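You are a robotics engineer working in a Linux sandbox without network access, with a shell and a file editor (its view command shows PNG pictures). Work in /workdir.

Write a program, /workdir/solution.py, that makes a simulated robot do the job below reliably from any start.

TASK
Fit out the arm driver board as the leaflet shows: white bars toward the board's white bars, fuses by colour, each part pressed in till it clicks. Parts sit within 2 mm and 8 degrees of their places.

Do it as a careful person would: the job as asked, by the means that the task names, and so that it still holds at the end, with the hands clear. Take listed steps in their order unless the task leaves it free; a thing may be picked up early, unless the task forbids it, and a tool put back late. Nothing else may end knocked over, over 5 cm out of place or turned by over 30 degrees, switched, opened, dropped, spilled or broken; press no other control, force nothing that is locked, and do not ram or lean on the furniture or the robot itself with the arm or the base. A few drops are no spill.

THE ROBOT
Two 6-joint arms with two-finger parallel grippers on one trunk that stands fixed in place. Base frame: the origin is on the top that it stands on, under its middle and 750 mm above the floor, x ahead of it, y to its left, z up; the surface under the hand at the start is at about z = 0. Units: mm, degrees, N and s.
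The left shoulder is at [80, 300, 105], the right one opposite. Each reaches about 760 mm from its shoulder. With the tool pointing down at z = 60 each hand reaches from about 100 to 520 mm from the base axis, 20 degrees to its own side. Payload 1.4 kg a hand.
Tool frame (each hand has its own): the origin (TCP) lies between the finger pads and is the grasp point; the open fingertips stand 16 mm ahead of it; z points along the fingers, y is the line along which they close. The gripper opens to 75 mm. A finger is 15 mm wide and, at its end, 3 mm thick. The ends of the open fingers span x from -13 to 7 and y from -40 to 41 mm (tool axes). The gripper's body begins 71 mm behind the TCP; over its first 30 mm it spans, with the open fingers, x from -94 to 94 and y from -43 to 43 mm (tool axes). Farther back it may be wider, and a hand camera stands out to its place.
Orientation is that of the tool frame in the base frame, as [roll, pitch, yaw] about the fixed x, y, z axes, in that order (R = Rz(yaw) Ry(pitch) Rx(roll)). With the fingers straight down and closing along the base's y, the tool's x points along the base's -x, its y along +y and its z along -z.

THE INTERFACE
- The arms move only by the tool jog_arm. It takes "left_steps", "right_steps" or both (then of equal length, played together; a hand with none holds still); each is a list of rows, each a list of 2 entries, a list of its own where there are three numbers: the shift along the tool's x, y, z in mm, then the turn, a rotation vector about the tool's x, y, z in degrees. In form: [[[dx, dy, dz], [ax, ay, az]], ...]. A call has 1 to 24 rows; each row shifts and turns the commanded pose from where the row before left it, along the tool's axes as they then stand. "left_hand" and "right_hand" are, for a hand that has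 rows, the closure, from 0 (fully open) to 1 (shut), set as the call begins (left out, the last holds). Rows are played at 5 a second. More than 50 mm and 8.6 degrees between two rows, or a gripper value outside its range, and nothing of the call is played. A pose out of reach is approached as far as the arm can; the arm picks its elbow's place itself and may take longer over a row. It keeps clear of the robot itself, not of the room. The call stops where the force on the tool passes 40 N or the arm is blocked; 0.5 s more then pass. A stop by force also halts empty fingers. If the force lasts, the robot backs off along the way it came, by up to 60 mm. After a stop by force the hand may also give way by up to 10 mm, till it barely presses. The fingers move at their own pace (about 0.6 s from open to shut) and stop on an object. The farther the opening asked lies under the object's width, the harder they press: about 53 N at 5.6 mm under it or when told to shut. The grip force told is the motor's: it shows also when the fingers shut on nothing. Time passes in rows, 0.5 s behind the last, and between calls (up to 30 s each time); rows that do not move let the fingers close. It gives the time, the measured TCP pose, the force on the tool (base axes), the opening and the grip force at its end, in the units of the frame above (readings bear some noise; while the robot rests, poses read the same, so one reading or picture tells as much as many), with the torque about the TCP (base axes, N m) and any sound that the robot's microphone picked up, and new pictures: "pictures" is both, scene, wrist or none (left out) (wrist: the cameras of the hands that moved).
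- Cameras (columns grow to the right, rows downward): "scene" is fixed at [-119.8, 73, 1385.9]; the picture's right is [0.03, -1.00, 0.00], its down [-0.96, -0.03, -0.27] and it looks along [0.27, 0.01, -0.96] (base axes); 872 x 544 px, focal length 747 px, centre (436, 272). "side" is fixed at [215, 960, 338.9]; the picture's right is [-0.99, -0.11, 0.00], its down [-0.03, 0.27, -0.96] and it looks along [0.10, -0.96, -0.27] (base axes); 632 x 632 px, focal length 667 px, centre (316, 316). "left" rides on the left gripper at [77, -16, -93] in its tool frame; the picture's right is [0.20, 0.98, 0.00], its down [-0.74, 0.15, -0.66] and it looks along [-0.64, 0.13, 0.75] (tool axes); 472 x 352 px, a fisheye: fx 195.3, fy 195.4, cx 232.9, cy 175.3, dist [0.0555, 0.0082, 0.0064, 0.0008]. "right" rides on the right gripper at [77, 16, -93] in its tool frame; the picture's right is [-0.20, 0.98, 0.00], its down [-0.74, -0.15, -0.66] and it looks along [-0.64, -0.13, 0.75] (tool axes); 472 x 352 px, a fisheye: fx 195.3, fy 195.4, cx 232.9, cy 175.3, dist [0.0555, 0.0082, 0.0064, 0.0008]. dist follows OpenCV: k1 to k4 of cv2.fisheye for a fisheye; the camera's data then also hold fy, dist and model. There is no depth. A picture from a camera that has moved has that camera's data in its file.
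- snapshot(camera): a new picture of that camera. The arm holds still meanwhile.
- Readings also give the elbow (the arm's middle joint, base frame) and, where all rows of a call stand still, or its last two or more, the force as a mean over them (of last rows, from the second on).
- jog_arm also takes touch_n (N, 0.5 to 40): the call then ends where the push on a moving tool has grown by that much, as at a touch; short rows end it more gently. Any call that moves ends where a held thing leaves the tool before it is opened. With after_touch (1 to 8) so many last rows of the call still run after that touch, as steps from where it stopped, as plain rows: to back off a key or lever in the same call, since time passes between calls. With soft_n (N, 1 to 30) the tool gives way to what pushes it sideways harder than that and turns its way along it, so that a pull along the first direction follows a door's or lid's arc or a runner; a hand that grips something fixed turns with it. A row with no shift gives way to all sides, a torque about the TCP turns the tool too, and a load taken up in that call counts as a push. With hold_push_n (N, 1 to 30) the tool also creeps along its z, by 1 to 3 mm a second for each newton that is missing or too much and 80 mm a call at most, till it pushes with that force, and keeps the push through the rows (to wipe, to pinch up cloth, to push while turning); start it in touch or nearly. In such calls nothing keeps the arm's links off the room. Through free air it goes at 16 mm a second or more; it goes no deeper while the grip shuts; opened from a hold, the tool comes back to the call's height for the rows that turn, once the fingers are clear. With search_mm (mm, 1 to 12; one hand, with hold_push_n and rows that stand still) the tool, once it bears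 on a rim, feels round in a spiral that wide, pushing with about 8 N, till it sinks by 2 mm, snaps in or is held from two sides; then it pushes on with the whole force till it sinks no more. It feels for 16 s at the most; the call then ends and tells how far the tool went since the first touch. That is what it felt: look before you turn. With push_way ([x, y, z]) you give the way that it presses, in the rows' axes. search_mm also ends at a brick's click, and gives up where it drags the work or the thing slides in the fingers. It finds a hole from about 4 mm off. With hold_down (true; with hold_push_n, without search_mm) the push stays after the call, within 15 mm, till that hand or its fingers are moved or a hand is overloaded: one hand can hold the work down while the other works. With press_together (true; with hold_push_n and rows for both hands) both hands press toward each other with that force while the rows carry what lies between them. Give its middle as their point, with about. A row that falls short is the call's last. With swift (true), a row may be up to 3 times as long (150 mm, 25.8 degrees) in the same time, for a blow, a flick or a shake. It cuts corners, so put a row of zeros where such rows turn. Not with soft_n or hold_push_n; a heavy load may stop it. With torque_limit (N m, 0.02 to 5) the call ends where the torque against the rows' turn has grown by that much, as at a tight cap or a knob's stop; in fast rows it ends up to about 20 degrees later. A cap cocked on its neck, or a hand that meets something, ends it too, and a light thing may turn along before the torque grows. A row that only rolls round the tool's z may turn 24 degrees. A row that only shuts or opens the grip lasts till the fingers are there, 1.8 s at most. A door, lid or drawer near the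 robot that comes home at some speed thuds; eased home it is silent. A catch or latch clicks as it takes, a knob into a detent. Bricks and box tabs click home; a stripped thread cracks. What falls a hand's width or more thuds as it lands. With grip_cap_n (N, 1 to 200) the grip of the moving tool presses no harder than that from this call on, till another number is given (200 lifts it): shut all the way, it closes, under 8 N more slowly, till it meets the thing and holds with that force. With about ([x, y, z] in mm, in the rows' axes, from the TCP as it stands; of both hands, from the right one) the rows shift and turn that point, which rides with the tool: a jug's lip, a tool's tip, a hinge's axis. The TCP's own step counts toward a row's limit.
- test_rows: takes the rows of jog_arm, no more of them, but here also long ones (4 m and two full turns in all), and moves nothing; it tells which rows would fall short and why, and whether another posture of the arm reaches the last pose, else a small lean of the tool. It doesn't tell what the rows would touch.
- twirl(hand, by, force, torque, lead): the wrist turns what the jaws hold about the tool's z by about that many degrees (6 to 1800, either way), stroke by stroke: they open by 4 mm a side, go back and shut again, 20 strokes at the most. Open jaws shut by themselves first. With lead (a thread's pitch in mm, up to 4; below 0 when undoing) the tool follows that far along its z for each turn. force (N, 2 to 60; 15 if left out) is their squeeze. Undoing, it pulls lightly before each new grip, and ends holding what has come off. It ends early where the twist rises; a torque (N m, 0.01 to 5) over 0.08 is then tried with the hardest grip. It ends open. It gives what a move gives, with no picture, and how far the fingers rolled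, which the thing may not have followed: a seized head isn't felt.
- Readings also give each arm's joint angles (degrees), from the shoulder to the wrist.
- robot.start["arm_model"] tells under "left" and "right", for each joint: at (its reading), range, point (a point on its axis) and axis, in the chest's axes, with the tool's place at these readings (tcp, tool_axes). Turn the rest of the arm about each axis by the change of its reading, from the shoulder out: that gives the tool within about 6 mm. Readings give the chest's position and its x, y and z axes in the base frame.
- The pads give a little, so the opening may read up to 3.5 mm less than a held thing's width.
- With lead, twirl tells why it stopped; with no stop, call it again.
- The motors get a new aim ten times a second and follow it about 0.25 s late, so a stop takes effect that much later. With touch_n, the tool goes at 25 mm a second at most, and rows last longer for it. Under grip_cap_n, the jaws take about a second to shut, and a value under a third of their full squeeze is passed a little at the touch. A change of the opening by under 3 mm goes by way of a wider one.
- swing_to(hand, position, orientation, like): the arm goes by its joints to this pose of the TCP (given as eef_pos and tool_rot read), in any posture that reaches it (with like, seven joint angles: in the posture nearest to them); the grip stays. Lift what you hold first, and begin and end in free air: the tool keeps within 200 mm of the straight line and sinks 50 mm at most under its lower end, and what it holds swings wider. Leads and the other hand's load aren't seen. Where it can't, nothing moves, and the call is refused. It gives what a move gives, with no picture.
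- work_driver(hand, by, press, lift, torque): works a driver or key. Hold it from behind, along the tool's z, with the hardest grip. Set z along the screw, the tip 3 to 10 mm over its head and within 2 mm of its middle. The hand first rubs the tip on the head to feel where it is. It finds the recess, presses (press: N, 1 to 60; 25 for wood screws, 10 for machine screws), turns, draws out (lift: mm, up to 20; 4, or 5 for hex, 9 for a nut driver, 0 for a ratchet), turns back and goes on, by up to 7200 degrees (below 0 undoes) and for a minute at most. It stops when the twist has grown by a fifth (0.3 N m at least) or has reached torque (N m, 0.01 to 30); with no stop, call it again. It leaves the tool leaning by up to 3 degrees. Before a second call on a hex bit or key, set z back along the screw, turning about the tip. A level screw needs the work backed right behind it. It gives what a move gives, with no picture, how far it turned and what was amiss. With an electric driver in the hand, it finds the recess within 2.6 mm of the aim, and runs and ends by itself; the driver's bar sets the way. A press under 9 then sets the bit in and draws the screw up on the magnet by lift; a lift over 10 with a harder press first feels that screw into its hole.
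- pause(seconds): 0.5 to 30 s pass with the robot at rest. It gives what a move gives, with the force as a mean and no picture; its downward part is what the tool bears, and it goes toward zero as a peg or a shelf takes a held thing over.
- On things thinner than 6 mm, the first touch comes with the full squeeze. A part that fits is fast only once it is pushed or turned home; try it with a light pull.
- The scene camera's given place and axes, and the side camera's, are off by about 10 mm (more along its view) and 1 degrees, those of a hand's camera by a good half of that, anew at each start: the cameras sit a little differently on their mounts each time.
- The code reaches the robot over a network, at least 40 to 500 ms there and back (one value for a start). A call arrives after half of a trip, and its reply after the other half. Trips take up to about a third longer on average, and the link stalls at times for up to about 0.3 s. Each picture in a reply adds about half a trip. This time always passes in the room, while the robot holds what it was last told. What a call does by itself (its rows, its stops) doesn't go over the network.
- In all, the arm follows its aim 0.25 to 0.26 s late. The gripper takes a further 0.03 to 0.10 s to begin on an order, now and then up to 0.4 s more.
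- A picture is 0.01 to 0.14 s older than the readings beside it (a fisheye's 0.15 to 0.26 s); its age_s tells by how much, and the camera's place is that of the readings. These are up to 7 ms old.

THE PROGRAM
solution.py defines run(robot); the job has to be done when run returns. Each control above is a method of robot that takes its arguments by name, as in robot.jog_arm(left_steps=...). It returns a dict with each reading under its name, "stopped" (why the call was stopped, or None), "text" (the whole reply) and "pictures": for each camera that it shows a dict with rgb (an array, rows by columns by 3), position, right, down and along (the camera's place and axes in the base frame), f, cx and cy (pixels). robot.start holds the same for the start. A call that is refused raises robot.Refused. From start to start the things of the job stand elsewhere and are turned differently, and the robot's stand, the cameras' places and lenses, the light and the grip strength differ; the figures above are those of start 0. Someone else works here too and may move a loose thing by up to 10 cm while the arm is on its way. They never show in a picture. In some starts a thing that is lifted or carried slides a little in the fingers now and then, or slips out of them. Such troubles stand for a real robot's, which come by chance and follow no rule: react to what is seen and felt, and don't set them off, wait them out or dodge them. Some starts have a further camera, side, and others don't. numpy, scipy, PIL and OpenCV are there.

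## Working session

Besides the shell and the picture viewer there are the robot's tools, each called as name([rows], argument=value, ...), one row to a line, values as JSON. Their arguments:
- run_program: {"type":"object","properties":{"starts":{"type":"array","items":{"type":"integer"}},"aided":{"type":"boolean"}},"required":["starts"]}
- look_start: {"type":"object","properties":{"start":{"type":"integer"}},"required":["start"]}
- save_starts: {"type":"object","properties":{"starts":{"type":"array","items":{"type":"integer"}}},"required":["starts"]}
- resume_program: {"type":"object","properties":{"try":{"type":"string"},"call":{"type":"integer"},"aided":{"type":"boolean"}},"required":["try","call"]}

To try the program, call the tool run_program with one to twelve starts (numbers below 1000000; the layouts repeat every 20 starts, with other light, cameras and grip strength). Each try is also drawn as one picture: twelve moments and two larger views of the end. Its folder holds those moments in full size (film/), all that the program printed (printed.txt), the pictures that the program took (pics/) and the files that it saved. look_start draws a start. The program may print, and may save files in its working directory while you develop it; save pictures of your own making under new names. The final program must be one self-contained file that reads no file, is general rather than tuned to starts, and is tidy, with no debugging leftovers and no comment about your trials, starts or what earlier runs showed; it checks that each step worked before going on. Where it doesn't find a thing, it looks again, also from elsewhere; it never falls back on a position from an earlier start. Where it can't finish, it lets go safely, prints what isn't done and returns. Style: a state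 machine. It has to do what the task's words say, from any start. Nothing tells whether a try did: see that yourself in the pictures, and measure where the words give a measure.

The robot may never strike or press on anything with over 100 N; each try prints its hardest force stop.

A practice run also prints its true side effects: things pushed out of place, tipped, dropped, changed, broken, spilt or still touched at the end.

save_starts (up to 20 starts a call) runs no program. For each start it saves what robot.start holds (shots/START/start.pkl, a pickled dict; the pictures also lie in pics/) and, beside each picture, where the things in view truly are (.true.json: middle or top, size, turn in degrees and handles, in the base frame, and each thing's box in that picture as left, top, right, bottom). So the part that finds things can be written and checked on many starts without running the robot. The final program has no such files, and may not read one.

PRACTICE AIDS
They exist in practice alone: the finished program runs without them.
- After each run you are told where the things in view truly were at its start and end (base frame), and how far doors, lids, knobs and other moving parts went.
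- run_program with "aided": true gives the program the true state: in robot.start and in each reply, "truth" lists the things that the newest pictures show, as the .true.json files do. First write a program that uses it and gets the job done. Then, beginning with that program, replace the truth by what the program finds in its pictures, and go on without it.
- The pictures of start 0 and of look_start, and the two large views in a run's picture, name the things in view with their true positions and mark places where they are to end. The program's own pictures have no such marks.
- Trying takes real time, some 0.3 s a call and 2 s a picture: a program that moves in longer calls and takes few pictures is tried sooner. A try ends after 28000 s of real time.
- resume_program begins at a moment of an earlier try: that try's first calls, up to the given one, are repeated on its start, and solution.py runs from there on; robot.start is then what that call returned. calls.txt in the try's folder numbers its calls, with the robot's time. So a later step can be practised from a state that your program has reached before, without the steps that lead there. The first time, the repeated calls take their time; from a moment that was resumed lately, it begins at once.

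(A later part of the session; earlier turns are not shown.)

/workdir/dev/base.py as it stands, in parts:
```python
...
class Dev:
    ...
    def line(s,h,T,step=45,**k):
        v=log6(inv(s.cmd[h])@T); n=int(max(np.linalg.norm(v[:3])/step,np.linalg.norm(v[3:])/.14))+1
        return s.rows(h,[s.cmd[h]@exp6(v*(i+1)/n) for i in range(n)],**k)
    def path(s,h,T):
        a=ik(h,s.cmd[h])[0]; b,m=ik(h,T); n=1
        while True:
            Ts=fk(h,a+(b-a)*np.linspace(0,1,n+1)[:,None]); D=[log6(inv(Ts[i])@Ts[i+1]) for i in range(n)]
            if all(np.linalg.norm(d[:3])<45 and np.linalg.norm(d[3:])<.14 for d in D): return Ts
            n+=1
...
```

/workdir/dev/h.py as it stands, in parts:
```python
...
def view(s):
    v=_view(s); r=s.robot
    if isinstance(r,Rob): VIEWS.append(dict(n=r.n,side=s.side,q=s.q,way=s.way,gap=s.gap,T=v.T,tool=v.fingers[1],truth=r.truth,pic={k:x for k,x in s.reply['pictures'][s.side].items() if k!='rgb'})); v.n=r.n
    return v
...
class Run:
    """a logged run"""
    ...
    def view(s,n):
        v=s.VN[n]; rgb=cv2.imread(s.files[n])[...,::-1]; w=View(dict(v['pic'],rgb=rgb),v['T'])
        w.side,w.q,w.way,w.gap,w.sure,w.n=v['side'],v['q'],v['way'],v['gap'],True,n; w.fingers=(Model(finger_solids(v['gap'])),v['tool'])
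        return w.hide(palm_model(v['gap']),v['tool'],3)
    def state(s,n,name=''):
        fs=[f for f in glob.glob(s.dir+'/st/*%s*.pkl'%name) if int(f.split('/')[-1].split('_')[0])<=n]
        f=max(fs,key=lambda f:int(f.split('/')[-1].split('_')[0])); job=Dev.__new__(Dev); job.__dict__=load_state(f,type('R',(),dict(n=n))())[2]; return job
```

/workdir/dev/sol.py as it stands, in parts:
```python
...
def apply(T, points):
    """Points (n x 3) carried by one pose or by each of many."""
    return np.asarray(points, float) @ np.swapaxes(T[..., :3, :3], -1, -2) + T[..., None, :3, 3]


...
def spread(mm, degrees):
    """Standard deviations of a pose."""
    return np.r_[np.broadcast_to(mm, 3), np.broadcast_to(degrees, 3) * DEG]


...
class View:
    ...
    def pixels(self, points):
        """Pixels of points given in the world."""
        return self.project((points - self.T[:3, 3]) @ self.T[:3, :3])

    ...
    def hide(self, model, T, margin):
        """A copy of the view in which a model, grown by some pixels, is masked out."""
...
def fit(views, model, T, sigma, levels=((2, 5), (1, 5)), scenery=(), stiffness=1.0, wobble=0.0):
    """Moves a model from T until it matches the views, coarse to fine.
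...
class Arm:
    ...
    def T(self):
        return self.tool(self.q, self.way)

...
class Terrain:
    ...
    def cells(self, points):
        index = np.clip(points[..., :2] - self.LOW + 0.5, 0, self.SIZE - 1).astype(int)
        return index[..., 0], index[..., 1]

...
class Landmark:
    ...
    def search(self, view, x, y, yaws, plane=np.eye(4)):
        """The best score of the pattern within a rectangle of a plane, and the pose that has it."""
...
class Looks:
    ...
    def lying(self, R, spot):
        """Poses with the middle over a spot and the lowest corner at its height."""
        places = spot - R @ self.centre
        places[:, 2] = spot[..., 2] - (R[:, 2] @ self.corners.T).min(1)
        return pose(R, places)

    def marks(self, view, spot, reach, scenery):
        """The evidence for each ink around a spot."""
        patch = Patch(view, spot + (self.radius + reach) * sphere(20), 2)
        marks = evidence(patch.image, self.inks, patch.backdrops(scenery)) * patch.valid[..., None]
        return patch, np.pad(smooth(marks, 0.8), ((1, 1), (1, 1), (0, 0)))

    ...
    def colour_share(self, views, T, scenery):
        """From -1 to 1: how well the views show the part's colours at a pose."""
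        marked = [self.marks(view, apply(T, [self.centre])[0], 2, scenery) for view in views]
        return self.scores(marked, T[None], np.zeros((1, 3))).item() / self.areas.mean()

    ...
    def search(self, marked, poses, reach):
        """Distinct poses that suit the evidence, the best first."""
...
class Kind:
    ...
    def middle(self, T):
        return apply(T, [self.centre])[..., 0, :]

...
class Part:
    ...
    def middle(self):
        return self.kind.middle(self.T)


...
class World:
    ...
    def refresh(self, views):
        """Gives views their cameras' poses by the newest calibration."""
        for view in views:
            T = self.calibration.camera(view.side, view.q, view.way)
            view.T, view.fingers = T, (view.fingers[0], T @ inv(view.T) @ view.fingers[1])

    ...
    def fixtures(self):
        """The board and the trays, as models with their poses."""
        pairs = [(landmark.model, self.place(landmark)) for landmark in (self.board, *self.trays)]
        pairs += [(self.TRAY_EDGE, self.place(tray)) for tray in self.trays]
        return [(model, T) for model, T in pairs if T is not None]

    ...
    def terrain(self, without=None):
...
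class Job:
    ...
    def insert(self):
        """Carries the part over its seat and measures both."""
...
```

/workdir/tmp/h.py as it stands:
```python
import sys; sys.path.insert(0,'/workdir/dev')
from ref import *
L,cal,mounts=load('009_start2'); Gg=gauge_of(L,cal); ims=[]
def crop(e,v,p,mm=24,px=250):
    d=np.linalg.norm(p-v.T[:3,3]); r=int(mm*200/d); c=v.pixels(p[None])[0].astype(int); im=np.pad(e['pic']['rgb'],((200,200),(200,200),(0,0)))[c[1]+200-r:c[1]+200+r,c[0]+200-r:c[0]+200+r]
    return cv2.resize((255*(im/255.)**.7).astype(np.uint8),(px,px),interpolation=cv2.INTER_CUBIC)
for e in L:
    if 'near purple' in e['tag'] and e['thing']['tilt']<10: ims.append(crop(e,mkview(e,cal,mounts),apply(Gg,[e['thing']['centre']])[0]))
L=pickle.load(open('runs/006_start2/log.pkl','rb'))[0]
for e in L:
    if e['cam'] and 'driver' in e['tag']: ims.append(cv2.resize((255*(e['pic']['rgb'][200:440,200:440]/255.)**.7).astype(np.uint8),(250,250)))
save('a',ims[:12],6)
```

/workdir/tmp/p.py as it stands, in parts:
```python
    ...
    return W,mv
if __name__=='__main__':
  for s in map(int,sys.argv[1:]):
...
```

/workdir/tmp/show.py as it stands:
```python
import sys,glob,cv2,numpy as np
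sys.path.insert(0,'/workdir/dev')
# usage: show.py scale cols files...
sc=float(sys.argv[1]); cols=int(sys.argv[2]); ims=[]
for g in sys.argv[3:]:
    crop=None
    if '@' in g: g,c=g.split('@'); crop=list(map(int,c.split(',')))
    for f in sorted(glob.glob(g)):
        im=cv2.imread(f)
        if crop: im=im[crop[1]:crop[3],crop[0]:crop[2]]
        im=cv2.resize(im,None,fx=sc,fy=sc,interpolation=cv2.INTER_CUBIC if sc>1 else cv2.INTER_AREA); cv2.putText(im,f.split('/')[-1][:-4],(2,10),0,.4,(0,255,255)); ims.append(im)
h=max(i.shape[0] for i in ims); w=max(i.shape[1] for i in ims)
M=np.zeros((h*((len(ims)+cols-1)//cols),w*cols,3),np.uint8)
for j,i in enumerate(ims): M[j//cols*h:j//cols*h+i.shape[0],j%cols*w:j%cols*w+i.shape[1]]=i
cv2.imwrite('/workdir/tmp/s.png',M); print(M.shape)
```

```bash
cd /workdir; cat src/e_room.py src/i_plan.py
```

```text
# ------------------------------------------------------------------ clearance

def finger_points(gap):
    """Points on both fingers, dense near the tips."""
    sections = np.array(FINGER)
    points = []
    for z in (TIP, TIP - 2.5, 9, 4, -2, -9, -17, -26, -36, -46, -55):
        low, high, inner, thin, thick = (np.interp(-z, -sections[:, 0], column) for column in sections.T[1:])
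        rounding = 2.5 * (z == TIP)
        for share in np.linspace(0, 1, 4 if z > -10 else 3):
            x = low + rounding + share * (high - low - 2 * rounding)
            faces = (inner, thin + share * (thick - thin)) if z > 0 or share == 0 else (thin + share * (thick - thin),)
            points += [(x, side * (gap / 2 + y), z) for y in faces for side in (-1, 1)]
    return np.array(points)


def body_points(side):
    """Points on the gripper's body and on its camera."""
    y = -16 if side == "left" else 16
    body = itertools.product((-94, -60, -25, 12), (-48, -16, 16, 48), (-66,))
    back = itertools.product((-94, 12), (-48, 0, 48), (-95,))
    camera = [(x, y + dy, z) for x, z in ((96, -82), (66, -92), (108, -106), (70, -125)) for dy in (-19, 19)]
    return np.array([*body, *back, *camera], float)


def arm_balls(side, q, gap):
    """Centres of balls that cover an arm from the foot to the fingers; BALL_RADII has their sizes."""
    frames, y = links(side, q), gap / 2
    pairs = (-70, 25, -82), (-15, 25, -82), (-70, y + 10, -58), (-18, y + 10, -55), (-22, y + 5, -24), (-3, y + 1, 0)
    hand = [(-44, 0, -120), (30, 0, -125), (84, -16 if side == "left" else 16, -106)]
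    hand += [(x, sign * across, z) for x, across, z in pairs for sign in (-1, 1)]
    spots = ((0, [(0, 0, -75), (0, 0, -35)]), (1, [(0, 0, z) for z in range(0, 265, 44)]),
             (2, [(x, 0, 60) for x in (50, 110, 160, 205, 245)]), (3, [(0, 0, -74), (62, 0, -74)]), (6, hand))
    return np.concatenate([apply(frames[link], points) for link, points in spots], -2)


BALL_RADII = np.r_[42, 42, 46, [36] * 5, 54, 52, 36, 34, 36, 46, 44, 44, 40, 22, 30, np.repeat([34, 34, 27, 27, 23, 17], 2)]
SHOULDER_BALLS, WRIST_BALLS, HAND_BALLS = np.s_[:8], np.s_[10:17], np.s_[16:]
LINK_BALLS, ARM_BALLS = np.s_[:16], np.s_[:19]


def room_between(a, b, first=np.s_[:], second=np.s_[:]):
    """Least distance between the chosen balls of two arms."""
    a, b = a[..., first, :], b[..., second, :]
    squares = (a ** 2).sum(-1)[..., None] + (b ** 2).sum(-1)[..., None, :] - 2 * a @ np.swapaxes(b, -1, -2)
    return (np.sqrt(abs(squares)) - BALL_RADII[first, None] - BALL_RADII[second]).min((-1, -2))


class Terrain:
    """Heights of all that stands on the table, in cells of 1 mm."""

    LOW, SIZE, TALL = np.array([-200, -950]), np.array([1000, 1900]), 255
    RADII = np.array([0, 1, 2, 3, 5, 8, 12, 17, 24, 33, 45, 62])

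    def __init__(self, floors, obstacles):
        """Takes lists of convex solids, as their corners: those to stand on, and those to keep clear of."""
        self.floor, layers = self.heights(floors), [self.heights(obstacles)]
        for step in np.diff(self.RADII):
            grown = layers[-1]
            for k in range(step):
                shape = cv2.MORPH_CROSS if (self.RADII[len(layers) - 1] + k) % 2 else cv2.MORPH_RECT
                grown = cv2.dilate(grown, cv2.getStructuringElement(shape, (3, 3)))
            layers.append(grown)
        self.layers = np.stack(layers, -1)

    def heights(self, solids):
        heights = np.zeros(self.SIZE, np.uint8)
        for corners in sorted(solids, key=lambda corners: corners[:, 2].max()):
            outline = cv2.convexHull((corners[:, :2] - self.LOW)[:, ::-1].round().astype(np.int32))
            cv2.fillConvexPoly(heights, outline, int(np.clip(round(corners[:, 2].max()), 0, self.TALL)))
        return heights

    def cells(self, points):
        index = np.clip(points[..., :2] - self.LOW + 0.5, 0, self.SIZE - 1).astype(int)
        return index[..., 0], index[..., 1]

    def distance(self, points):
        """From points to the nearest obstacle, up to the largest radius."""
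        tops = self.layers[self.cells(points)]
        rise = np.maximum(points[..., 2:].astype(np.float32) - tops, 0)
        rise[tops == 0], rise[tops == self.TALL] = 99, 0
        across = np.r_[0, (self.RADII[1:] + self.RADII[:-1]) / 2].astype(np.float32)
        return np.sqrt((rise ** 2 + across ** 2).min(-1))

    def height(self, points):
        """Of points over the floor under them."""
        return points[..., 2] - self.floor[self.cells(points)]

    def in_sight(self, points, eyes):
        """Whether nothing stands between points and eyes, but for what is right at the points."""
        rays = eyes - points
        steps = np.minimum(np.array([22, 30, 40, 52, 68, 90, 120, 160]) / np.linalg.norm(rays, axis=-1)[..., None], 1)
        way = points[..., None, :] + rays[..., None, :] * steps[..., None]
        return (way[..., 2] > self.layers[self.cells(way) + (3,)]).all(-1)

    def room(self, T, points):
        """What is left between tool points and the obstacles, and between them and the floor.

        Points far from the fingertips are placed less exactly, and so need more.
        """
        need = 0.5 + 0.06 * np.linalg.norm(points - (0, 0, TIP), axis=1)
        world = apply(T, points)
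        return (self.distance(world) - need).min(-1), (self.height(world) - need).min(-1)

    def arm_room(self, balls):
        """What is left around an arm's wrist and forearm, and between its hand and its own shoulder."""
        wrist = balls[..., WRIST_BALLS, :]
        outside = (np.minimum(self.distance(wrist), wrist[..., 2]) - BALL_RADII[WRIST_BALLS]).min(-1)
        return np.minimum(2 * outside, room_between(balls, balls, SHOULDER_BALLS, HAND_BALLS))


class Blocked(Exception):
    """There is no way to do what was asked."""


class Mover:
    """Moves the two arms clear of the terrain and of each other."""

    ROOM = 18
    STRAY = 22  # is added over the floor, for parts that are not where they were seen
    SHY = 8     # is added between the arms

    def __init__(self, robot, calibration):
        self.ear, self.terrain, self.random = Ear(), None, np.random.default_rng(1)
        self.arms = [Arm(robot, side, calibration, self.ear) for side in SIDES]

    def other(self, arm):
        return self.arms[arm is self.arms[0]]

    @staticmethod
    def points(arm, gap):
        return np.vstack([finger_points(gap), body_points(arm.side)])

    def room(self, arm, q, gap=None, alone=False):
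        """The least room around an arm and its load, at each of the joint readings q."""
        if len(q) > 100:
            return np.concatenate([self.room(arm, half, gap, alone) for half in np.array_split(q, 2)])
        gap, other = arm.gap if gap is None else gap, self.other(arm)
        beside, above = self.terrain.room(arm.tool(q), np.vstack([self.points(arm, gap), arm.load]))
        balls = arm_balls(arm.side, q, max(gap, arm.gap))
        rooms = [beside, above - self.STRAY, self.terrain.arm_room(balls)]
        if not alone:
            rooms.append(room_between(balls, arm_balls(other.side, other.q, other.gap)) - self.SHY)
        return np.min(rooms, 0)

    def ease(self, arm):
        """Takes an arm that is in a tight spot a little way toward where it has more room."""
        now = self.room(arm, arm.q[None])[0]
        steps = self.random.normal(size=(400, 6)) * self.random.uniform(1, 6, (400, 1)) * DEG
        steps = steps[inverse(arm.side, forward(arm.side, arm.q + steps))[1] > 0.03]
        if now < self.ROOM and len(steps):
            rooms = np.array([self.room(arm, arm.q + share * steps) for share in (0.15, 0.4, 0.7, 1)])
            gains = (np.minimum(rooms, self.ROOM + 10).mean(0) - now) * (rooms.min(0) > now - 0.5)
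            if gains.max() > 1:
                arm.follow(arm.arc(arm.q, arm.q + steps[gains.argmax()], 15), free=False)

    def route(self, arm, goal, gap):
        """The shortest of many random ways that keeps its room."""
        ends = np.array([arm.q, goal])
        least = np.minimum(self.room(arm, ends, gap) - 1, self.ROOM)
        ways = [ends]
        for scale in (0.3, 0.6, 1.0, 1.5):
            for shares in ([0.5], [0.1, 0.9], [0, 0.5, 1], [0], [1]):
                noise = self.random.normal(size=(40, len(shares), 6)) * scale * DEG * np.array([10, 22, 22, 25, 20, 15])
                vias = np.clip(arm.q + np.outer(shares, goal - arm.q) + noise, *(JOINT_RANGE + (0.06, -0.06)).T)
                vias = vias[inverse(arm.side, forward(arm.side, vias))[1].min(1) > 0.03]
                ways += [np.vstack([arm.q, via, goal]) for via in vias]
        ways.sort(key=lambda way: np.linalg.norm(np.diff(way, axis=0) * (4, 4, 3, 2, 2, 1), axis=1).sum())
        for way in ways:
            fine = np.vstack([arm.arc(a, b, 14, 5) for a, b in zip(way, way[1:])])
            along = np.cumsum(np.linalg.norm(np.diff(forward(arm.side, fine)[:, :3, 3], axis=0, prepend=0), axis=1))
            need = np.minimum(np.minimum(least[0] + 0.1 * (along - along[0]), least[1] + 0.1 * (along[-1] - along)),
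                              self.ROOM)
            if all((self.room(arm, fine[k::4], gap) >= need[k::4]).all() for k in range(min(4, len(fine)))):
                return np.vstack([arm.arc(a, b) for a, b in zip(way, way[1:])])
        raise Blocked("no free way")

    def travel(self, arm, goal, **options):
        if arm.adrift:
            arm.resync()
        return arm.follow(self.route(arm, goal, options.get("gap")), **options)

    def vantages(self, arm, aims, distances, count=3000):
        """Random joint readings from which the camera looks down on one of the aims, with the cameras' poses."""
        draw = self.random.uniform
        cameras = tool_pose((0, 0, 0), draw(-np.pi, np.pi, count), draw(-45, 30, count) * DEG,
                            draw(-25, 25, count) * DEG) @ arm.mount
        rays = arm.lens.rays(draw(110, 360, count), draw(40, 140, count)).T
        offsets = (cameras[:, :3, :3] @ rays[..., None])[..., 0] * draw(*distances, (count, 1))
        cameras[:, :3, 3] = self.random.choice(aims, count) - offsets
        q, margin = arm.joints(cameras @ inv(arm.mount))
        good = (margin > 0.07) & (offsets[:, 2] < -0.45 * np.linalg.norm(offsets, axis=1))
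        return q[good], cameras[good]

    @staticmethod
    def sharpness(arm, cameras, points):
        """How well each camera would see each point: pixels to the mm across and along the table, in the mean."""
        local = apply(inv(cameras), points)
        at = np.clip(arm.lens.project(local), 0, arm.lens.size - 1).astype(int)
        distance = np.linalg.norm(local, axis=-1)
        steepness = np.clip((cameras[..., None, 2, 3] - points[:, 2]) / distance, 0, 1)
        return arm.lens.valid[at[..., 1], at[..., 0]] * arm.lens.focal[0] / distance * np.sqrt(steepness)

    def go_to_best(self, arm, q, scores, room, **options):
        """Goes to the best of the joint readings q that has room and a way to it, and tells whether there was one."""
        order = np.argsort(-(scores - 0.04 * np.linalg.norm(q - arm.q, axis=1)))
        for first in range(0, len(order), 100):
            batch = order[first:first + 100]
            for i in batch[self.room(arm, q[batch]) > room][:2]:
                try:
                    self.travel(arm, q[i], **options)
                    return True
                except Blocked:
                    continue
        return False

    def look_from_best(self, arm, q, scores, room=14):
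        if not self.go_to_best(arm, q, scores, room, still=2, pictures="wrist"):
            raise Blocked("no place to look from")
        return arm.view()


# ------------------------------------------------------------------- planning

BACK, UP = shift(z=-45), shift(z=34)


def lean_of(T):
    """How far a tool is from pointing straight down."""
    return np.arccos(np.clip(-T[..., 2, 2], -1, 1))


@dataclass
class Hold:
    """An arm's grasp on a part at some place, and an opening of the fingers that has room there."""
    arm: Arm
    grasp: Grasp
    gap: float
    cost: float


@dataclass
class Plan:
    """A part is picked and brought to a goal: its seat, by way of a handover if there is a station, or a free place."""
    cost: float
    pick: Hold
    put: Hold
    goal: np.ndarray
    seat: Seat = None
    station: np.ndarray = None


def hand_solids(side, gap):
    y = -16 if side == "left" else 16
    return finger_solids(gap) + [box("finger", (-94, 14), (-48, 48), (-135, -62)),
                                 box("finger", (60, 110), (y - 21, y + 21), (-135, -78))]


def distance_to(solids, points):
    """From points to convex solids; never more than the true distance."""
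    return np.min([(points @ planes[:, :3].T + planes[:, 3]).max(1) for planes in solids], 0)


def hidden_by(solids, points, eyes):
    """For each eye and each point: whether one of some convex solids stands between them."""
    rays, hidden = eyes[:, None] - points, False
    for planes in solids:
        slopes = rays @ planes[:, :3].T + 1e-9
        levels = -(points @ planes[:, :3].T + planes[:, 3]) / slopes
        hidden = hidden | (np.where(slopes < 0, levels, 0).max(-1) < np.where(slopes > 0, levels, 1).min(-1))
    return hidden


class Planner:
    """Chooses grasps, and the way by which a part gets to its seat."""

    HANDOVER, SET_DOWN = 3.0, 2.5

    def __init__(self, mover, world):
        self.mover, self.world, self.random, self.hands = mover, world, mover.random, {}

    def holds(self, arm, grasps, T, inserting=False):
        """Those of the grasps with which an arm can take or leave a part at T."""
        terrain, holds = self.mover.terrain, []
        for grasp in grasps:
            tool = T @ grasp.T
            if lean_of(tool) > ((33 if inserting else 48) + 8 * grasp.slack) * DEG:
                continue
            (q, *_), margins = arm.joints(np.array([tool, tool @ BACK, UP @ tool]))
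            margin = (margins + grasp.slack * np.array([0.02, 0.07, 0.07])).min()
            if margin < 0.05 or terrain.arm_room(arm_balls(arm.side, q, grasp.width + 9)) < 6 - 4 * grasp.slack:
                continue
            way = shift(z=1.5) @ np.array([tool, tool @ shift(z=-8), tool @ shift(z=-20), shift(z=12) @ tool])
            options = []
            for play, cost in ((7, 0), (4.5, 0.4)) if inserting else ((12, 0), (8, 0.2), (5, 0.8)):
                points = np.vstack([self.mover.points(arm, grasp.width + play), finger_points(grasp.width)])
                beside, above = (room.min() for room in terrain.room(way, points))
                if min(beside + 0.2, above + 0.4) > -1.2 * grasp.slack:
                    options.append((cost + 0.4 * max(3 - beside, 0), grasp.width + play))
            if options:
                cost, gap = min(options)
                cost += grasp.cost + (1 + 2 * inserting) * 2 * lean_of(tool) ** 2 + 5 * max(0.25 - margin, 0)
                holds.append(Hold(arm, grasp, gap, cost))
        return sorted(holds, key=lambda hold: hold.cost)

    def picks(self, grasps, T):
        return sorted((hold for arm in self.mover.arms for hold in self.holds(arm, grasps, T)), key=lambda hold: hold.cost)

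    def seatings(self, seats, grasps):
        """Every way to stand at one of the seats with a part in hand: (seat, the part's pose, hold)."""
        board, options = self.world.place(self.world.board), []
        for seat, arm in itertools.product(seats, self.mover.arms):
            for T in [seat.T] if seat.kind.keyed else [seat.T, seat.T @ flat_pose(0, 0, np.pi)]:
                options += [(seat, T, hold) for hold in self.holds(arm, grasps, board @ T, True)]
        return options

    def hand(self, side, gap):
        if (side, gap) not in self.hands:
            self.hands[side, gap] = [hull_planes(corners) for _, corners in hand_solids(side, gap)]
        return self.hands[side, gap]

    def hands_apart(self, giver, taker):
        """The room between two hands at one part, as one comes and the other goes."""
        rooms = []
        for a, b in ((giver, taker), (taker, giver)):
            points = np.vstack([self.mover.points(b.arm, b.grasp.width + 9), finger_points(b.grasp.width)])
            points = apply(inv(a.grasp.T) @ b.grasp.T, np.vstack([points, points - (0, 0, 12)]))
            need = 0.04 * np.linalg.norm(points - (0, 0, TIP), axis=1)
            rooms += [(distance_to(self.hand(a.arm.side, a.grasp.width + play), points) - need).min() for play in (0, 9)]
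        return min(rooms)

    def station(self, giver, taker):
        """A pose in free air at which the taker's shoulder alone brings its fingers straight onto the part, or None."""
        count, mover, draw = 3000, self.mover, self.random.uniform
        spots = draw((150, -230, 90), (440, 230, 270 if giver.grasp.T[:3, 2] @ taker.grasp.T[:3, 2] > -0.1 else 400), (count, 3))
        out = spots - ARM_FOOT[taker.arm.side]
        bearing = np.arctan2(out[:, 1], out[:, 0])
        pitch = -np.arctan2(out[:, 2] - 105, np.hypot(out[:, 0], out[:, 1]) - 20) + draw(-5, 5, count) * DEG
        tools = tool_pose(spots, bearing, pitch, draw(-5, 5, count) * DEG) @ pose(rot(2, draw(-2, 2, count)))
        stations = tools @ inv(taker.grasp.T)
        for hold in (giver, taker):
            stations = stations[inverse(hold.arm.side, stations @ hold.grasp.T)[1] > 0.08]
        if not len(stations):
            return None
        balls, scores = [], np.inf
        for hold in (giver, taker):
            q, margins = hold.arm.joints(np.array([stations @ hold.grasp.T @ shift(z=-back) for back in (0, 70)]))
            room = np.min([mover.room(hold.arm, each, hold.grasp.width, True) for each in q], 0)
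            scores = np.minimum(scores, np.minimum(margins.min(0), room / 70))
            balls.append(arm_balls(hold.arm.side, q[0], hold.grasp.width + 9))
        for a, b in (balls, balls[::-1]):
            scores = np.min([scores, room_between(a, b, ARM_BALLS) / 70, (room_between(a, b, LINK_BALLS) - 18) / 70], 0)
        return stations[scores.argmax()] if scores.max() > 0.07 else None

    def lookouts(self, holder, tool, points):
        """Joint readings, with scores, from which the free hand sees points past the holder's hand at a pose.

        They leave that hand room to go down, up and back.
        """
        mover, middle = self.mover, points.mean(0)
        watcher = mover.other(holder)
        q, cameras = mover.vantages(watcher, middle[None], (110, 330), 24000)
        low = holder.joints(tool)[0]
        pressing = low + holder.give(low, (0, 0, TIP), np.array([0, 0, -40]))
        for posture in (pressing, low, *holder.joints(np.array([UP @ tool, tool @ BACK]))[0]):
            balls = arm_balls(holder.side, posture, holder.gap + 7)
            clear = np.concatenate([room_between(arm_balls(watcher.side, batch, watcher.gap), balls)
                                    for batch in np.array_split(q, 10)]) > 20 + mover.SHY
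            q, cameras = q[clear], cameras[clear]
        eyes, hand = cameras[:, :3, 3], self.hand(holder.side, round(holder.gap))

        def seen(targets):
            free = ~hidden_by(hand, apply(inv(tool), targets), apply(inv(tool), eyes))
            return (free * mover.sharpness(watcher, cameras, targets)).mean(1)

        board = apply(self.world.place(self.world.board), grid((-75, 76), (-50, 51), 50, 20).reshape(-1, 3))
        ways = [way / np.linalg.norm(way, axis=-1, keepdims=True) for way in (eyes - middle, (tool @ holder.mount)[:3, 3] - middle)]
        across = np.linalg.norm(np.cross(*ways), axis=1) * mover.terrain.in_sight(middle, eyes)
        return q, 3 * across * seen(points) * np.sqrt(np.minimum(seen(board), 0.4) / 0.4)

    def to_seat(self, picks, seatings, limit=np.inf):
        """The cheapest plan, under a limit, that leads from one of the picks to one of the seatings."""
        plans = []
        for pick, (seat, goal, put) in itertools.product(picks, seatings):
            if pick.arm is put.arm:
                if pick.grasp is put.grasp:
                    plans.append(Plan(pick.cost + put.cost, pick, put, goal, seat))
            elif -0.6 < pick.grasp.T[:3, 2] @ put.grasp.T[:3, 2] < 0.3 and not put.grasp.slack:
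                plans.append(Plan(pick.cost + put.cost + self.HANDOVER, pick, put, goal, seat))
        best, rooms, failures = None, {}, 0
        for plan in sorted(plans, key=lambda plan: plan.cost):
            if plan.cost >= limit or len(rooms) > 400 or failures > 40:
                break
            if plan.pick.arm is not plan.put.arm:
                pair = id(plan.pick), id(plan.put.grasp)
                if pair in rooms:
                    continue
                rooms[pair] = self.hands_apart(plan.pick, plan.put)
                plan.cost += max(3 - rooms[pair], 0)
                if rooms[pair] < 0.8 - 0.8 * plan.pick.grasp.slack or plan.cost >= limit:
                    continue
                plan.station = self.station(plan.pick, plan.put)
                if plan.station is None:
                    failures += 1
                    continue
            best, limit = plan, plan.cost
        return best

    def free_places(self, kind, rotations, count=1500):
        """Random poses on free ground, with a part turned about the vertical from one of the rotations."""
        terrain = self.mover.terrain
        spots = self.random.uniform((140, -380, 0), (470, 380, 0), (count, 3))
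        spots[:, 2] = terrain.floor[terrain.cells(spots)]
        spots = spots[(terrain.distance(spots) - kind.radius > 10) & (spots[:, 2] < 10)]
        yaws = self.random.uniform(-np.pi, np.pi, len(spots))
        places = kind.looks.lying(rot(2, yaws) @ self.random.choice(rotations, len(spots)), spots)
        return places[np.argsort(abs(spots[:, 1]) + abs(spots[:, 0] - 260) + self.random.uniform(0, 250, len(spots)))]

    def anywhere(self, kind, hold):
        """A plan to put down a part that is held, as nearly as can be the way it usually lies.

        If the fingertips would meet the ground first, it is let go just over the ground.
        """
        tools = tool_pose((0, 0, 0), 0, *self.random.uniform((-46, -35), (46, 35), (400, 2)).T * DEG)
        tilts = tools[:, :3, :3] @ hold.grasp.T[:3, :3].T
        tilts = tilts[np.argsort(-(tilts[:, 2] @ np.transpose(kind.ups)).max(1))]
        for rotations, rises in ((turns(kind.ups, 1), (0, 3, 6)), (tilts[:30], (0, 3)), (tilts[:100], (0, 4)), (tilts, (0, 7, 14))):
            for rise in rises:
                for place in shift(z=rise) @ self.free_places(kind, rotations)[:100]:
                    for put in self.holds(hold.arm, [hold.grasp], place):
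                        if put.cost - hold.grasp.cost < 2:
                            return Plan(put.cost, hold, put, place)
        raise Blocked("no place to put it down")

    def drag(self, part):
        """An arm, a pose of its shut fingertips on a part, and a shift that takes the part toward free ground."""
        count, terrain, draw = 400, self.mover.terrain, self.random.uniform
        heights, (x, y, _) = apply(part.T, part.kind.corners)[:, 2], apply(part.T, [part.kind.core])[0]
        starts = tool_pose((x, y, heights.max()), *draw((-180, -30, -20), (180, 30, 20), (count, 3)).T * DEG) @ shift(z=-TIP)
        ways, options = rot(2, draw(-np.pi, np.pi, count))[..., 0] * 24, []
        gains = np.mean([np.minimum(terrain.distance((x, y, heights.min() + 2) + share * ways), 30) for share in (0.3, 0.6, 1)], 0)
        for arm in self.mover.arms:
            tools = np.array([starts @ BACK, starts, pose(p=ways) @ starts])
            q, margins = arm.joints(tools)
            for i in np.flatnonzero(margins.min(0) > 0.06):
                own = terrain.arm_room(arm_balls(arm.side, q[:, i], 0))
                if own.min() > 4 and terrain.room(tools[:, i], self.mover.points(arm, 0))[0].min() > -0.6:
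                    options.append((gains[i] + 0.1 * min(own[2], 40) - 8 * lean_of(starts[i]), arm, starts[i], ways[i]))
        if not options:
            raise Blocked("no way to get at it")
        return max(options, key=lambda option: option[0])[1:]

    def by_set_down(self, kind, T, picks, seatings, limit):
        """The cheapest plan that first moves a part to a place from which it can go to a seat."""
        rotations, best, tried = list(turns(kind.ups, 1)), None, 0
        if (np.dot(kind.ups, T[2, :3]) < np.cos(45 * DEG)).all():
            rotations.append(T[:3, :3])
        for place in self.free_places(kind, rotations):
            moves = [(pick.cost + put.cost + self.SET_DOWN, pick, put) for pick in picks[:12]
                     for put in self.holds(pick.arm, [pick.grasp], place)]
            if moves:
                cost, pick, put = min(moves, key=lambda move: move[0])
                onward = self.to_seat(self.picks(kind.grasps, place), seatings, limit - cost)
                if onward:
                    best = Plan(cost + onward.cost, pick, put, place)
                    limit = best.cost
                tried += 1
                if tried >= (14 if best else 40):
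                    break
        return best

    def plan(self, kind, T, picks, seats):
        """The cheapest plan for a part at T that begins with one of the picks, or None."""
        seatings = self.seatings(seats, kind.grasps + [pick.grasp for pick in picks if pick.grasp.slack])
        direct = self.to_seat(picks, seatings)
        limit = direct.cost if direct else np.inf
        least = self.SET_DOWN + 1 + self.HANDOVER * (T[2, 2] < 0.7)
        if picks and seatings and limit > least + picks[0].cost + min(hold.cost for *_, hold in seatings):
            return self.by_set_down(kind, T, picks, seatings, limit) or direct
        return direct
```

```bash
cd /workdir; sed -n '680,1000p' runs/022_start15/dev.txt | grep -v trim | cut -c1-170 | grep -v "pinned\| board d\|aim " | head -110
```

```text
   474 push offset [-1.12 -2.72 -2.5  -1.51  1.84  0.16] force [-0.1, 2.1, 20.0]
[475 1367s cpu 221 real 2706,271M] release relay
   478 seated d[-0.51 -0.36  0.69 -0.35  1.55  0.24] ag 0.88 ex 746
      reverse ag 0.59 ex 505
[478 1372s cpu 222 real 2715,305M] choose relay
[478 1372s cpu 222 real 2715,305M] locate relay
   measure relay [ 399.57 -267.55   11.38] ag 0.43 ex 403 col 0.56 tilt 90
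[481 1382s cpu 223 real 2727,305M] decide relay
   plan 6.9 hand[236.  77. 177.] | r w22 g5 c3.0 p[ 0. -8. 10.] z[0.  1.  0.3] | l w16 g7 c0.9 p[-4.  0. 40.] z[ 0.3  0.  -1. ]
[481 1382s cpu 224 real 2728,305M] pick relay
   483 hover d[ 1.36  1.25  1.92 -0.41 -0.38 -1.1 ] ag 0.53 ex 289
   486 at d[ 0.86 -0.79 -1.17  0.24  0.07 -0.37]
   487 grip gap 22.0 of 22.5
   488 held d[ 0.08 -0.73 -0.54 -0.26  0.69  0.79] ag 0.53 ex 313
[488 1400s cpu 224 real 2749,305M] route relay
   plan 3.9 hand[313. 166. 188.] | r w22 g0 c0.0 p[-0. -8.  9.] z[0.  1.  0.3] | l w16 g7 c0.9 p[-4.  0. 40.] z[ 0.3  0.  -1. ]
[488 1400s cpu 225 real 2750,305M] hand_over relay
   490 held d[-0.41 -0.83 -0.51 -0.79  0.13 -0.46] ag 0.67 ex 283
   491 offered d[ 0.43  2.63  0.75  2.7  -0.27 -0.23] ag 0.63 ex 470
   492 offered d[ 0.4  -0.22  0.45  0.31 -1.78  0.46] ag 0.56 ex 389
   502 at d[ 0.51 -0.16  0.56  0.24  1.92 -0.05]
   503 grip gap 14.9 of 15.5
   506 held d[-2.   -1.34 -2.81 -1.81  0.8  -0.7 ] ag 0.39 ex 381
[506 1436s cpu 226 real 2803,305M] route relay
   plan 0.4 seat[78. -6.] | l w16 g0 c0.0 p[-3. -0. 42.] z[ 0.2  0.  -1. ] | l w16 g7 c0.4 p[-3. -0. 42.] z[ 0.2  0.  -1. ]
[506 1436s cpu 226 real 2804,305M] insert relay
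   509 held d[-0.72  0.25 -0.41 -0.18  2.93  0.6 ] ag 0.45 ex 471
[509 1448s cpu 227 real 2818,305M] post_watcher relay
   510 lookout 257, best 2.50, at [   3.15 -131.52  107.18]
[510 1452s cpu 227 real 2822,305M] approach relay
[511 1453s cpu 227 real 2825,305M] align relay
   512 held d[ 1.45  0.2  -0.35  0.42 -3.94  0.06] ag 0.42 ex 351
   512 offset [ 3.73  0.45 15.75  0.56 -4.5  -0.04]
[513 1457s cpu 229 real 2832,309M] approach relay
[514 1458s cpu 229 real 2835,309M] align relay
   515 held d[-0.75 -0.21  0.89 -0.25  0.18  0.51] ag 0.41 ex 351
   515 offset [ 1.42  0.29 13.58 -0.64 -0.93  1.31]
[520 1468s cpu 230 real 2851,309M] press relay
   521 push offset [ 0.54 -1.45 -3.32 -2.49  1.34  0.39] force [-1.5, 1.3, 18.8]
   521 held d[ 0.2  -0.04 -0.26 -0.09 -1.21 -0.07] ag 0.43 ex 353
   521 offset [ 2.57  0.49  0.01 -1.83 -0.15 -0.12]
   ** 522 it did not click
[523 1478s cpu 232 real 2877,268M] align relay
   524 held d[ 1.5   0.39 -0.55  0.5  -2.01  0.04] ag 0.51 ex 373
   524 offset [ 8.64  3.72 13.04 -0.43 -3.91 -0.11]
[525 1481s cpu 234 real 2883,301M] approach relay
[526 1483s cpu 234 real 2886,301M] align relay
   527 held d[-1.71 -0.14  0.78 -0.09  3.68 -0.29] ag 0.37 ex 303
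   527 offset [-0.42  1.44 17.49  0.08  2.67  0.84]
[532 1493s cpu 235 real 2900,305M] press relay
   533 push offset [ 0.26 -4.35 -2.27 -2.07  4.07  0.61] force [-0.3, 3.4, 18.2]
   533 held d[ 0.56  0.   -0.31 -0.11 -2.03  0.17] ag 0.43 ex 296
   533 offset [ 1.   -2.14  0.42 -1.62  1.9   1.01]
   ** 534 it did not click
[535 1502s cpu 236 real 2924,324M] align relay
   536 held d[ 0.82  0.2   0.04  0.53 -1.47  0.03] ag 0.47 ex 362 | slid d[-2.24 -0.13  0.25 -0.65  6.62  0.26] ex 393
   536 offset [ 6.9   0.96 10.4  -0.25 -0.95  1.01]
[537 1505s cpu 237 real 2929,324M] approach relay
[538 1506s cpu 237 real 2932,324M] align relay
   539 held d[-0.09  0.07  0.    0.4   0.3  -0.72] ag 0.42 ex 267
   539 offset [ 2.68  4.23 18.11  1.13 -1.23 -0.84]
[542 1513s cpu 239 real 2943,324M] press relay
   543 push offset [ 0.37 -2.58 -2.53 -1.07  1.16 -0.45] force [-3.5, 4.8, 17.8]
   543 held d[-0.42 -0.05  0.08 -0.32  0.26  0.4 ] ag 0.40 ex 264 | slid d[-0.6  -0.17  0.51 -0.35  0.1   0.85] ex 283
   543 offset [ 0.78 -0.7   0.47 -0.99  1.13  0.46]
   544 more offset [-0.04 -1.52 -2.78 -1.19  1.41  0.43] force [-0.7, 1.5, 25.2]
   ** 545 it did not click
[546 1526s cpu 240 real 2972,324M] align relay
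   547 held d[ 0.88  0.19 -0.1   0.46 -1.37  0.01] ag 0.47 ex 384
   547 offset [ 5.94  1.83 12.86  0.52 -1.8   0.46]
[548 1528s cpu 241 real 2978,324M] approach relay
[549 1530s cpu 241 real 2981,324M] align relay
   550 held d[ 0.12  0.06  0.12  0.12 -0.44  0.13] ag 0.47 ex 353
   550 offset [ 2.55  4.29 16.39  0.51 -1.5  -0.29]
[553 1536s cpu 242 real 2990,324M] press relay
   554 push offset [ 0.31 -0.87 -3.43 -1.22  0.48 -0.51] force [-2.1, 1.9, 18.4]
   554 held d[-1.15 -0.31  0.4  -0.5   1.16 -0.22] ag 0.41 ex 273 | slid d[-1.78 -0.16  1.08  0.16  1.27 -0.09] ex 313
   554 offset [-0.02  1.04  0.83 -1.    1.33 -0.75]
   ! 555 left hand out of reach, approached as far as the arm can : row 4 (row 4: the arm would meet the other arm; short by 6.0 mm and 1.0 degrees)
   ** 555 press: out of reach
[555 1544s cpu 243 real 3011,269M] recover relay
[559 1550s cpu 244 real 3025,269M] route relay
   plan 0.4 seat[78. -6.] | l w16 g0 c0.0 p[-1.  0. 42.] z[ 0.2  0.  -1. ] | l w16 g7 c0.4 p[-1.  0. 42.] z[ 0.2  0.  -1. ]
[559 1550s cpu 244 real 3025,269M] insert relay
   561 held d[ 2.45  0.59 -0.92  0.83 -3.16  0.14] ag 0.44 ex 342 | slid d[-2.12 -0.05 -0.66 -1.05  8.85  0.26] ex 376
[561 1555s cpu 245 real 3033,277M] post_watcher relay
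   562 lookout 155, best 1.52, at [-137.39 -139.71  128.53]
[562 1559s cpu 245 real 3038,277M] approach relay
[563 1560s cpu 245 real 3041,277M] align relay
   564 held d[-1.44 -0.2   0.63 -0.25  2.7   0.02] ag 0.46 ex 318 | slid d[-2.06 -0.16  0.61 -0.54  5.46  0.02] ex 349
   564 offset [ 1.07  0.09 15.7   0.26  1.59  0.05]
[564 1562s cpu 246 real 3046,304M] press relay
   565 push offset [-0.86 -1.92 -2.46 -1.19  3.21 -0.07] force [-0.6, 0.6, 19.3]
   565 held d[-0.41 -0.07  0.17 -0.28  0.13  0.09] ag 0.37 ex 215 | slid d[-1.23 -0.22  0.86 -0.25  0.55  0.77] ex 233
   565 offset [-0.3  -0.95  0.99 -0.99  3.11  0.07]
   566 more offset [-0.82 -2.17 -2.24 -1.2   3.5   0.04] force [-0.8, 2.7, 25.4]
   ** 567 it did not click
[568 1576s cpu 248 real 3085,311M] align relay
   569 held d[ 0.57  0.21 -0.07  0.63 -0.58 -0.2 ] ag 0.47 ex 366 | slid d[-2.   -0.19  0.41 -0.65  5.74  0.27] ex 396
   569 offset [ 4.12  1.39 17.86  1.05  0.34 -0.12]
[570 1580s cpu 250 real 3092,311M] press relay
   571 push offset [-0.96 -1.6  -2.55 -0.58  2.86 -0.1 ] force [-1.9, 3.0, 18.7]
   571 held d[-0.42 -0.07  0.22 -0.27  0.11 -0.1 ] ag 0.38 ex 198 | slid d[-1.13 -0.12  0.88 -0.11  0.44  0.31] ex 217
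   571 offset [-1.54 -1.36  1.12 -0.64  2.99 -0.25]
   ** 572 it did not click
[573 1590s cpu 251 real 3116,324M] align relay
   574 held d[-0.6   0.02  0.17  0.11  2.44 -0.13] ag 0.44 ex 352 | slid d[-0.97 -0.09  0.38 -0.23  2.4   0.03] ex 369
   574 offset [ 0.79  0.5  16.03  0.57  3.76 -0.32]
[582 1603s cpu 252 real 3134,324M] press relay
   583 push offset [-2.25 -2.04 -2.14 -0.9   5.61 -0.39] force [-0.3, 0.9, 19.8]
```

```bash
cd /workdir; python3 tmp/show.py 3 2 runs/022_start15/m/{483_hover,488_held,490_held,491_offered,492_offered,506_held,509_held,512_held}.png
```

```text
(816, 672, 3)
```

View /workdir/tmp/s.png

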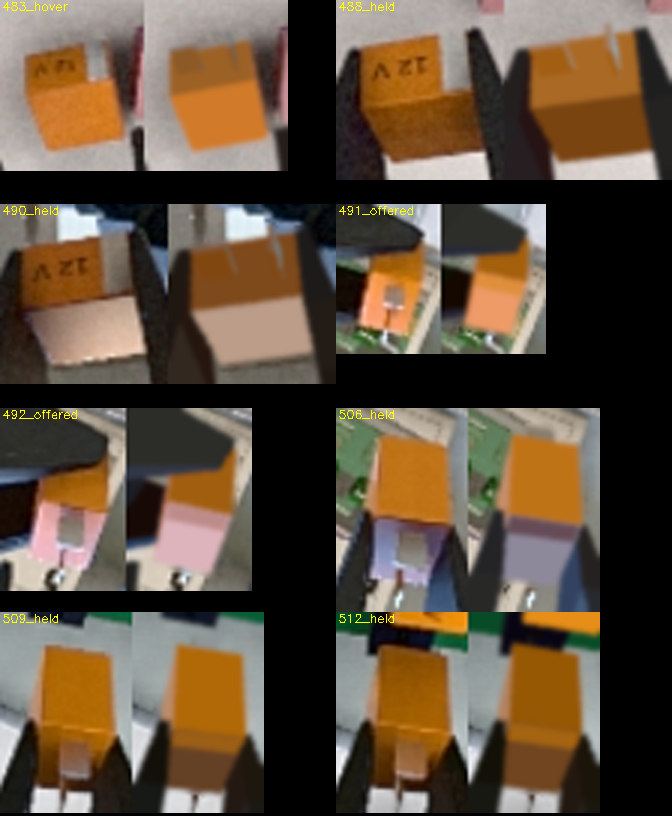

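```bash
cd /workdir; cat > tmp/i1.py <<'E'
import sys; sys.path.insert(0,'dev')
from h import *
r=Run(sys.argv[1]); ns=list(map(int,sys.argv[2].split(','))); name=sys.argv[3]
job=r.state(ns[-1]+0,'decide'); w=job.world
for t in r.VN[ns[-1]]['truth']:
    if name in t.get('name',''): print(t)
views=[r.view(n) for n in ns]; w.refresh(views); views=[v.hide(*v.fingers,4) for v in views]
part=job.part; kind=part.kind; print(kind.name,part.middle)
scenery=w.scenery(part); terrain=w.terrain(part)
spot=np.r_[part.middle[:2],terrain.floor[terrain.cells(part.middle)]]
def fitted(T): return fit(views, kind.model, T, spread(3, 10), ((2, 3), (1, 6)), scenery, stiffness=2, wobble=0.6)
marked=[kind.looks.marks(v,spot+(0,0,12),18,scenery) for v in views]
fits=[fitted(T) for R,c in ((kind.usual,3),(kind.ANY_TURN,4)) for T in kind.looks.search(marked,kind.looks.lying(R,spot),16)[:c]]
best=max(fits,key=lambda f:f.explained); fits+=[fitted(best.T@f) for f in kind.flips]
ims=[]
for f in fits:
    print(kind.middle(f.T),'z',f.T[:3,2],'x',f.T[:3,0],'ag %.2f ex %.0f col %.2f'%(f.agreement,f.explained,kind.looks.colour_share(views,f.T,w.fixtures())))
    row=[]
    for m in f.matches:
        I=m.patch.image; row+=[cv2.resize(np.clip(x,0,1)**.8*255,(150,150),interpolation=cv2.INTER_CUBIC) for x in (I,I-m.rest)]
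    ims.append(np.hstack(row))
if len(ims)%2: ims.append(ims[0]*0)
h=len(ims)//2
cv2.imwrite('tmp/s.png',np.clip(np.hstack([np.vstack(ims[:h]),np.vstack(ims[h:])]),0,255)[...,::-1].astype(np.uint8))
E
export OMP_NUM_THREADS=1 OPENBLAS_NUM_THREADS=1; python3 - <<'E'
import sys; sys.path.insert(0,'/workdir/dev')
from h import *
r=Run('022_start15'); print([n for n in r.VN if 470<n<495])
E
python3 tmp/i1.py 022_start15 480,481 relay
```

```text
[471, 472, 474, 477, 478, 480, 481, 483, 488, 490, 491, 492]
{'name': 'orange relay', 'centre': [399.0, -281.0, 12.0], 'size': [23.0, 16.0, 34.0], 'yaw': 169.0, 'tilt': 90, 'foot_top_z': [4.0, 20.0]}
{'name': 'orange relay', 'centre': [305.0, -44.0, 34.0], 'size': [23.0, 16.0, 34.0], 'yaw': -88.0, 'tilt': 1, 'foot_top_z': [17.0, 51.0]}
{'name': 'fuses and relays tray', 'centre': [335.0, -320.0, 21.0], 'size': [280.0, 300.0, 41.0], 'yaw': -112.0, 'tilt': 0, 'foot_top_z': [0.0, 41.0]}
relay [ 399.49 -267.73   11.82]
[ 396.57 -270.51   12.9 ] z [ 0.23 -0.07  0.97] x [-0.09 -0.99 -0.05] ag 0.23 ex -71 col 0.49
[ 398.1  -270.2    13.24] z [0.21 0.19 0.96] x [-0.38 -0.89  0.26] ag 0.23 ex -122 col 0.49
[ 399.41 -271.05    7.43] z [-0.03  0.13  0.99] x [-0.91 -0.42  0.03] ag 0.05 ex -153 col 0.47
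[ 399.59 -275.35    9.47] z [0.02 1.   0.03] x [-0.98  0.02  0.18] ag 0.26 ex 54 col 0.62
[ 397.86 -276.45   11.94] z [ 0.18  0.98 -0.01] x [ 0.98 -0.18  0.  ] ag 0.43 ex 330 col 0.63
[ 397.98 -276.35   11.59] z [0.17 0.99 0.  ] x [ 0.99 -0.17 -0.  ] ag 0.43 ex 297 col 0.63
[ 397.82 -275.38   12.29] z [ 0.19  0.96 -0.21] x [-0.98  0.2   0.  ] ag 0.32 ex 177 col 0.63
[ 399.53 -267.54   11.53] z [-0.17 -0.98 -0.  ] x [ 0.98 -0.17  0.01] ag 0.40 ex 380 col 0.57
[ 399.57 -267.56   11.42] z [-0.18 -0.98  0.  ] x [-0.98  0.18 -0.01] ag 0.43 ex 404 col 0.56
[ 398.03 -276.36   11.42] z [0.17 0.98 0.01] x [-0.99  0.17 -0.  ] ag 0.40 ex 375 col 0.55
```

View /workdir/tmp/s.png

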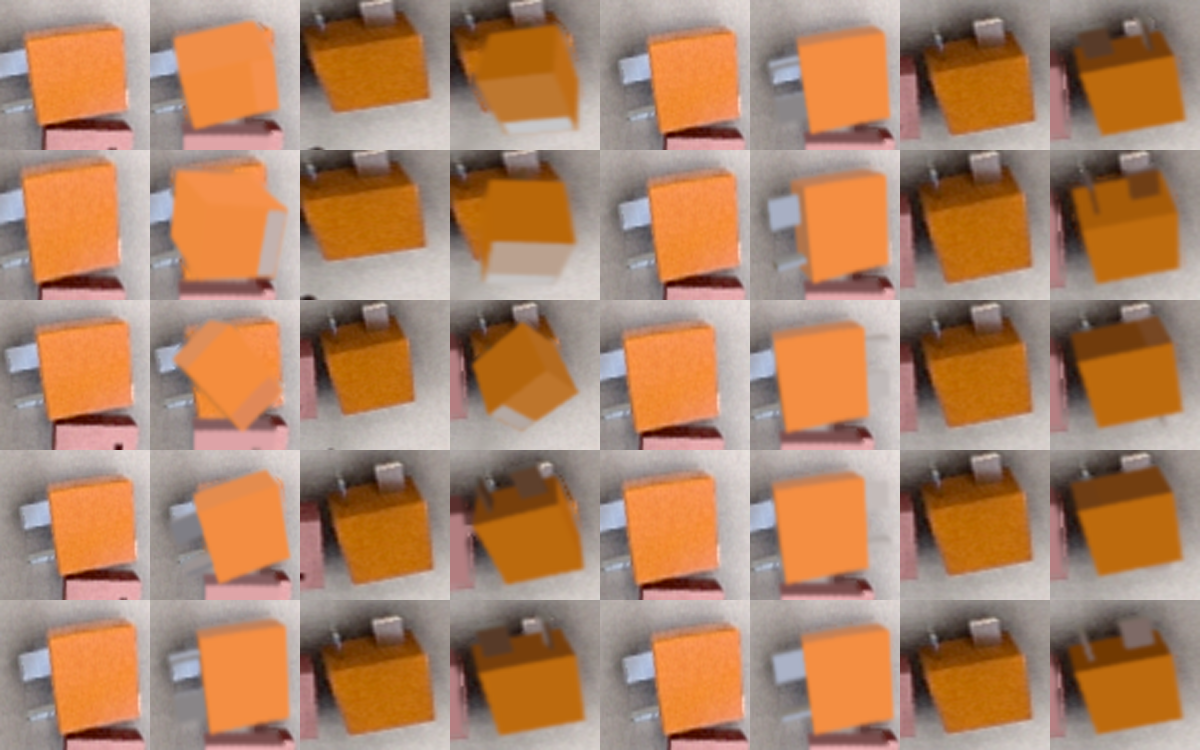

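```bash
cd /workdir; cat > tmp/crop.py <<'E'
import sys; sys.path.insert(0,'dev')
from h import *
# crops of fits: run tag-number list, with wire frame
def crop(r,n,T,kind,size=300,wire=True,pad=1.5):
    v=r.view(n); c=v.pixels(apply(T,kind.corners)); m=(c.min(0)+c.max(0))/2; s=np.ptp(c,axis=0).max()*pad/2
    k=size/(2*s); A=np.array([[k,0,-k*(m[0]-s)],[0,k,-k*(m[1]-s)]])
    im=cv2.warpAffine((np.clip(v.image,0,1)**.7*255).astype(np.uint8),A,(size,size),flags=cv2.INTER_CUBIC)[...,::-1].copy()
    if wire:
        for cs in kind.model.solids:
            p=v.pixels(apply(T,cs))*k+A[:,2]
            for i in range(len(cs)):
                for j in range(i):
                    if len(cs)==8 and (abs(cs[i]-cs[j])>1e-6).sum()==1: cv2.line(im,tuple((p[i]*16).astype(int)),tuple((p[j]*16).astype(int)),(255,255,0),1,cv2.LINE_AA,4)
    cv2.putText(im,str(n),(2,12),0,.45,(0,255,255)); return im
def sheet(ims,cols):
    ims=list(ims)+[ims[0]*0]*(-len(ims)%cols)
    cv2.imwrite('/workdir/tmp/s.png',np.vstack([np.hstack(ims[i:i+cols]) for i in range(0,len(ims),cols)]))
if __name__=='__main__':
    r=Run(sys.argv[1]); ims=[]
    for n in map(int,sys.argv[2].split(',')):
        f=[f for f in r.F if f[0]==n and f[1] in('held','hover','offered','seated')][0]
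        ims+=[crop(r,n,f[3],KINDS[f[2]],wire=w) for w in (0,1)]
    sheet(ims,4)
E
python3 tmp/crop.py 022_start15 401,406,407,409,410,421
```

```text
(no output)
```

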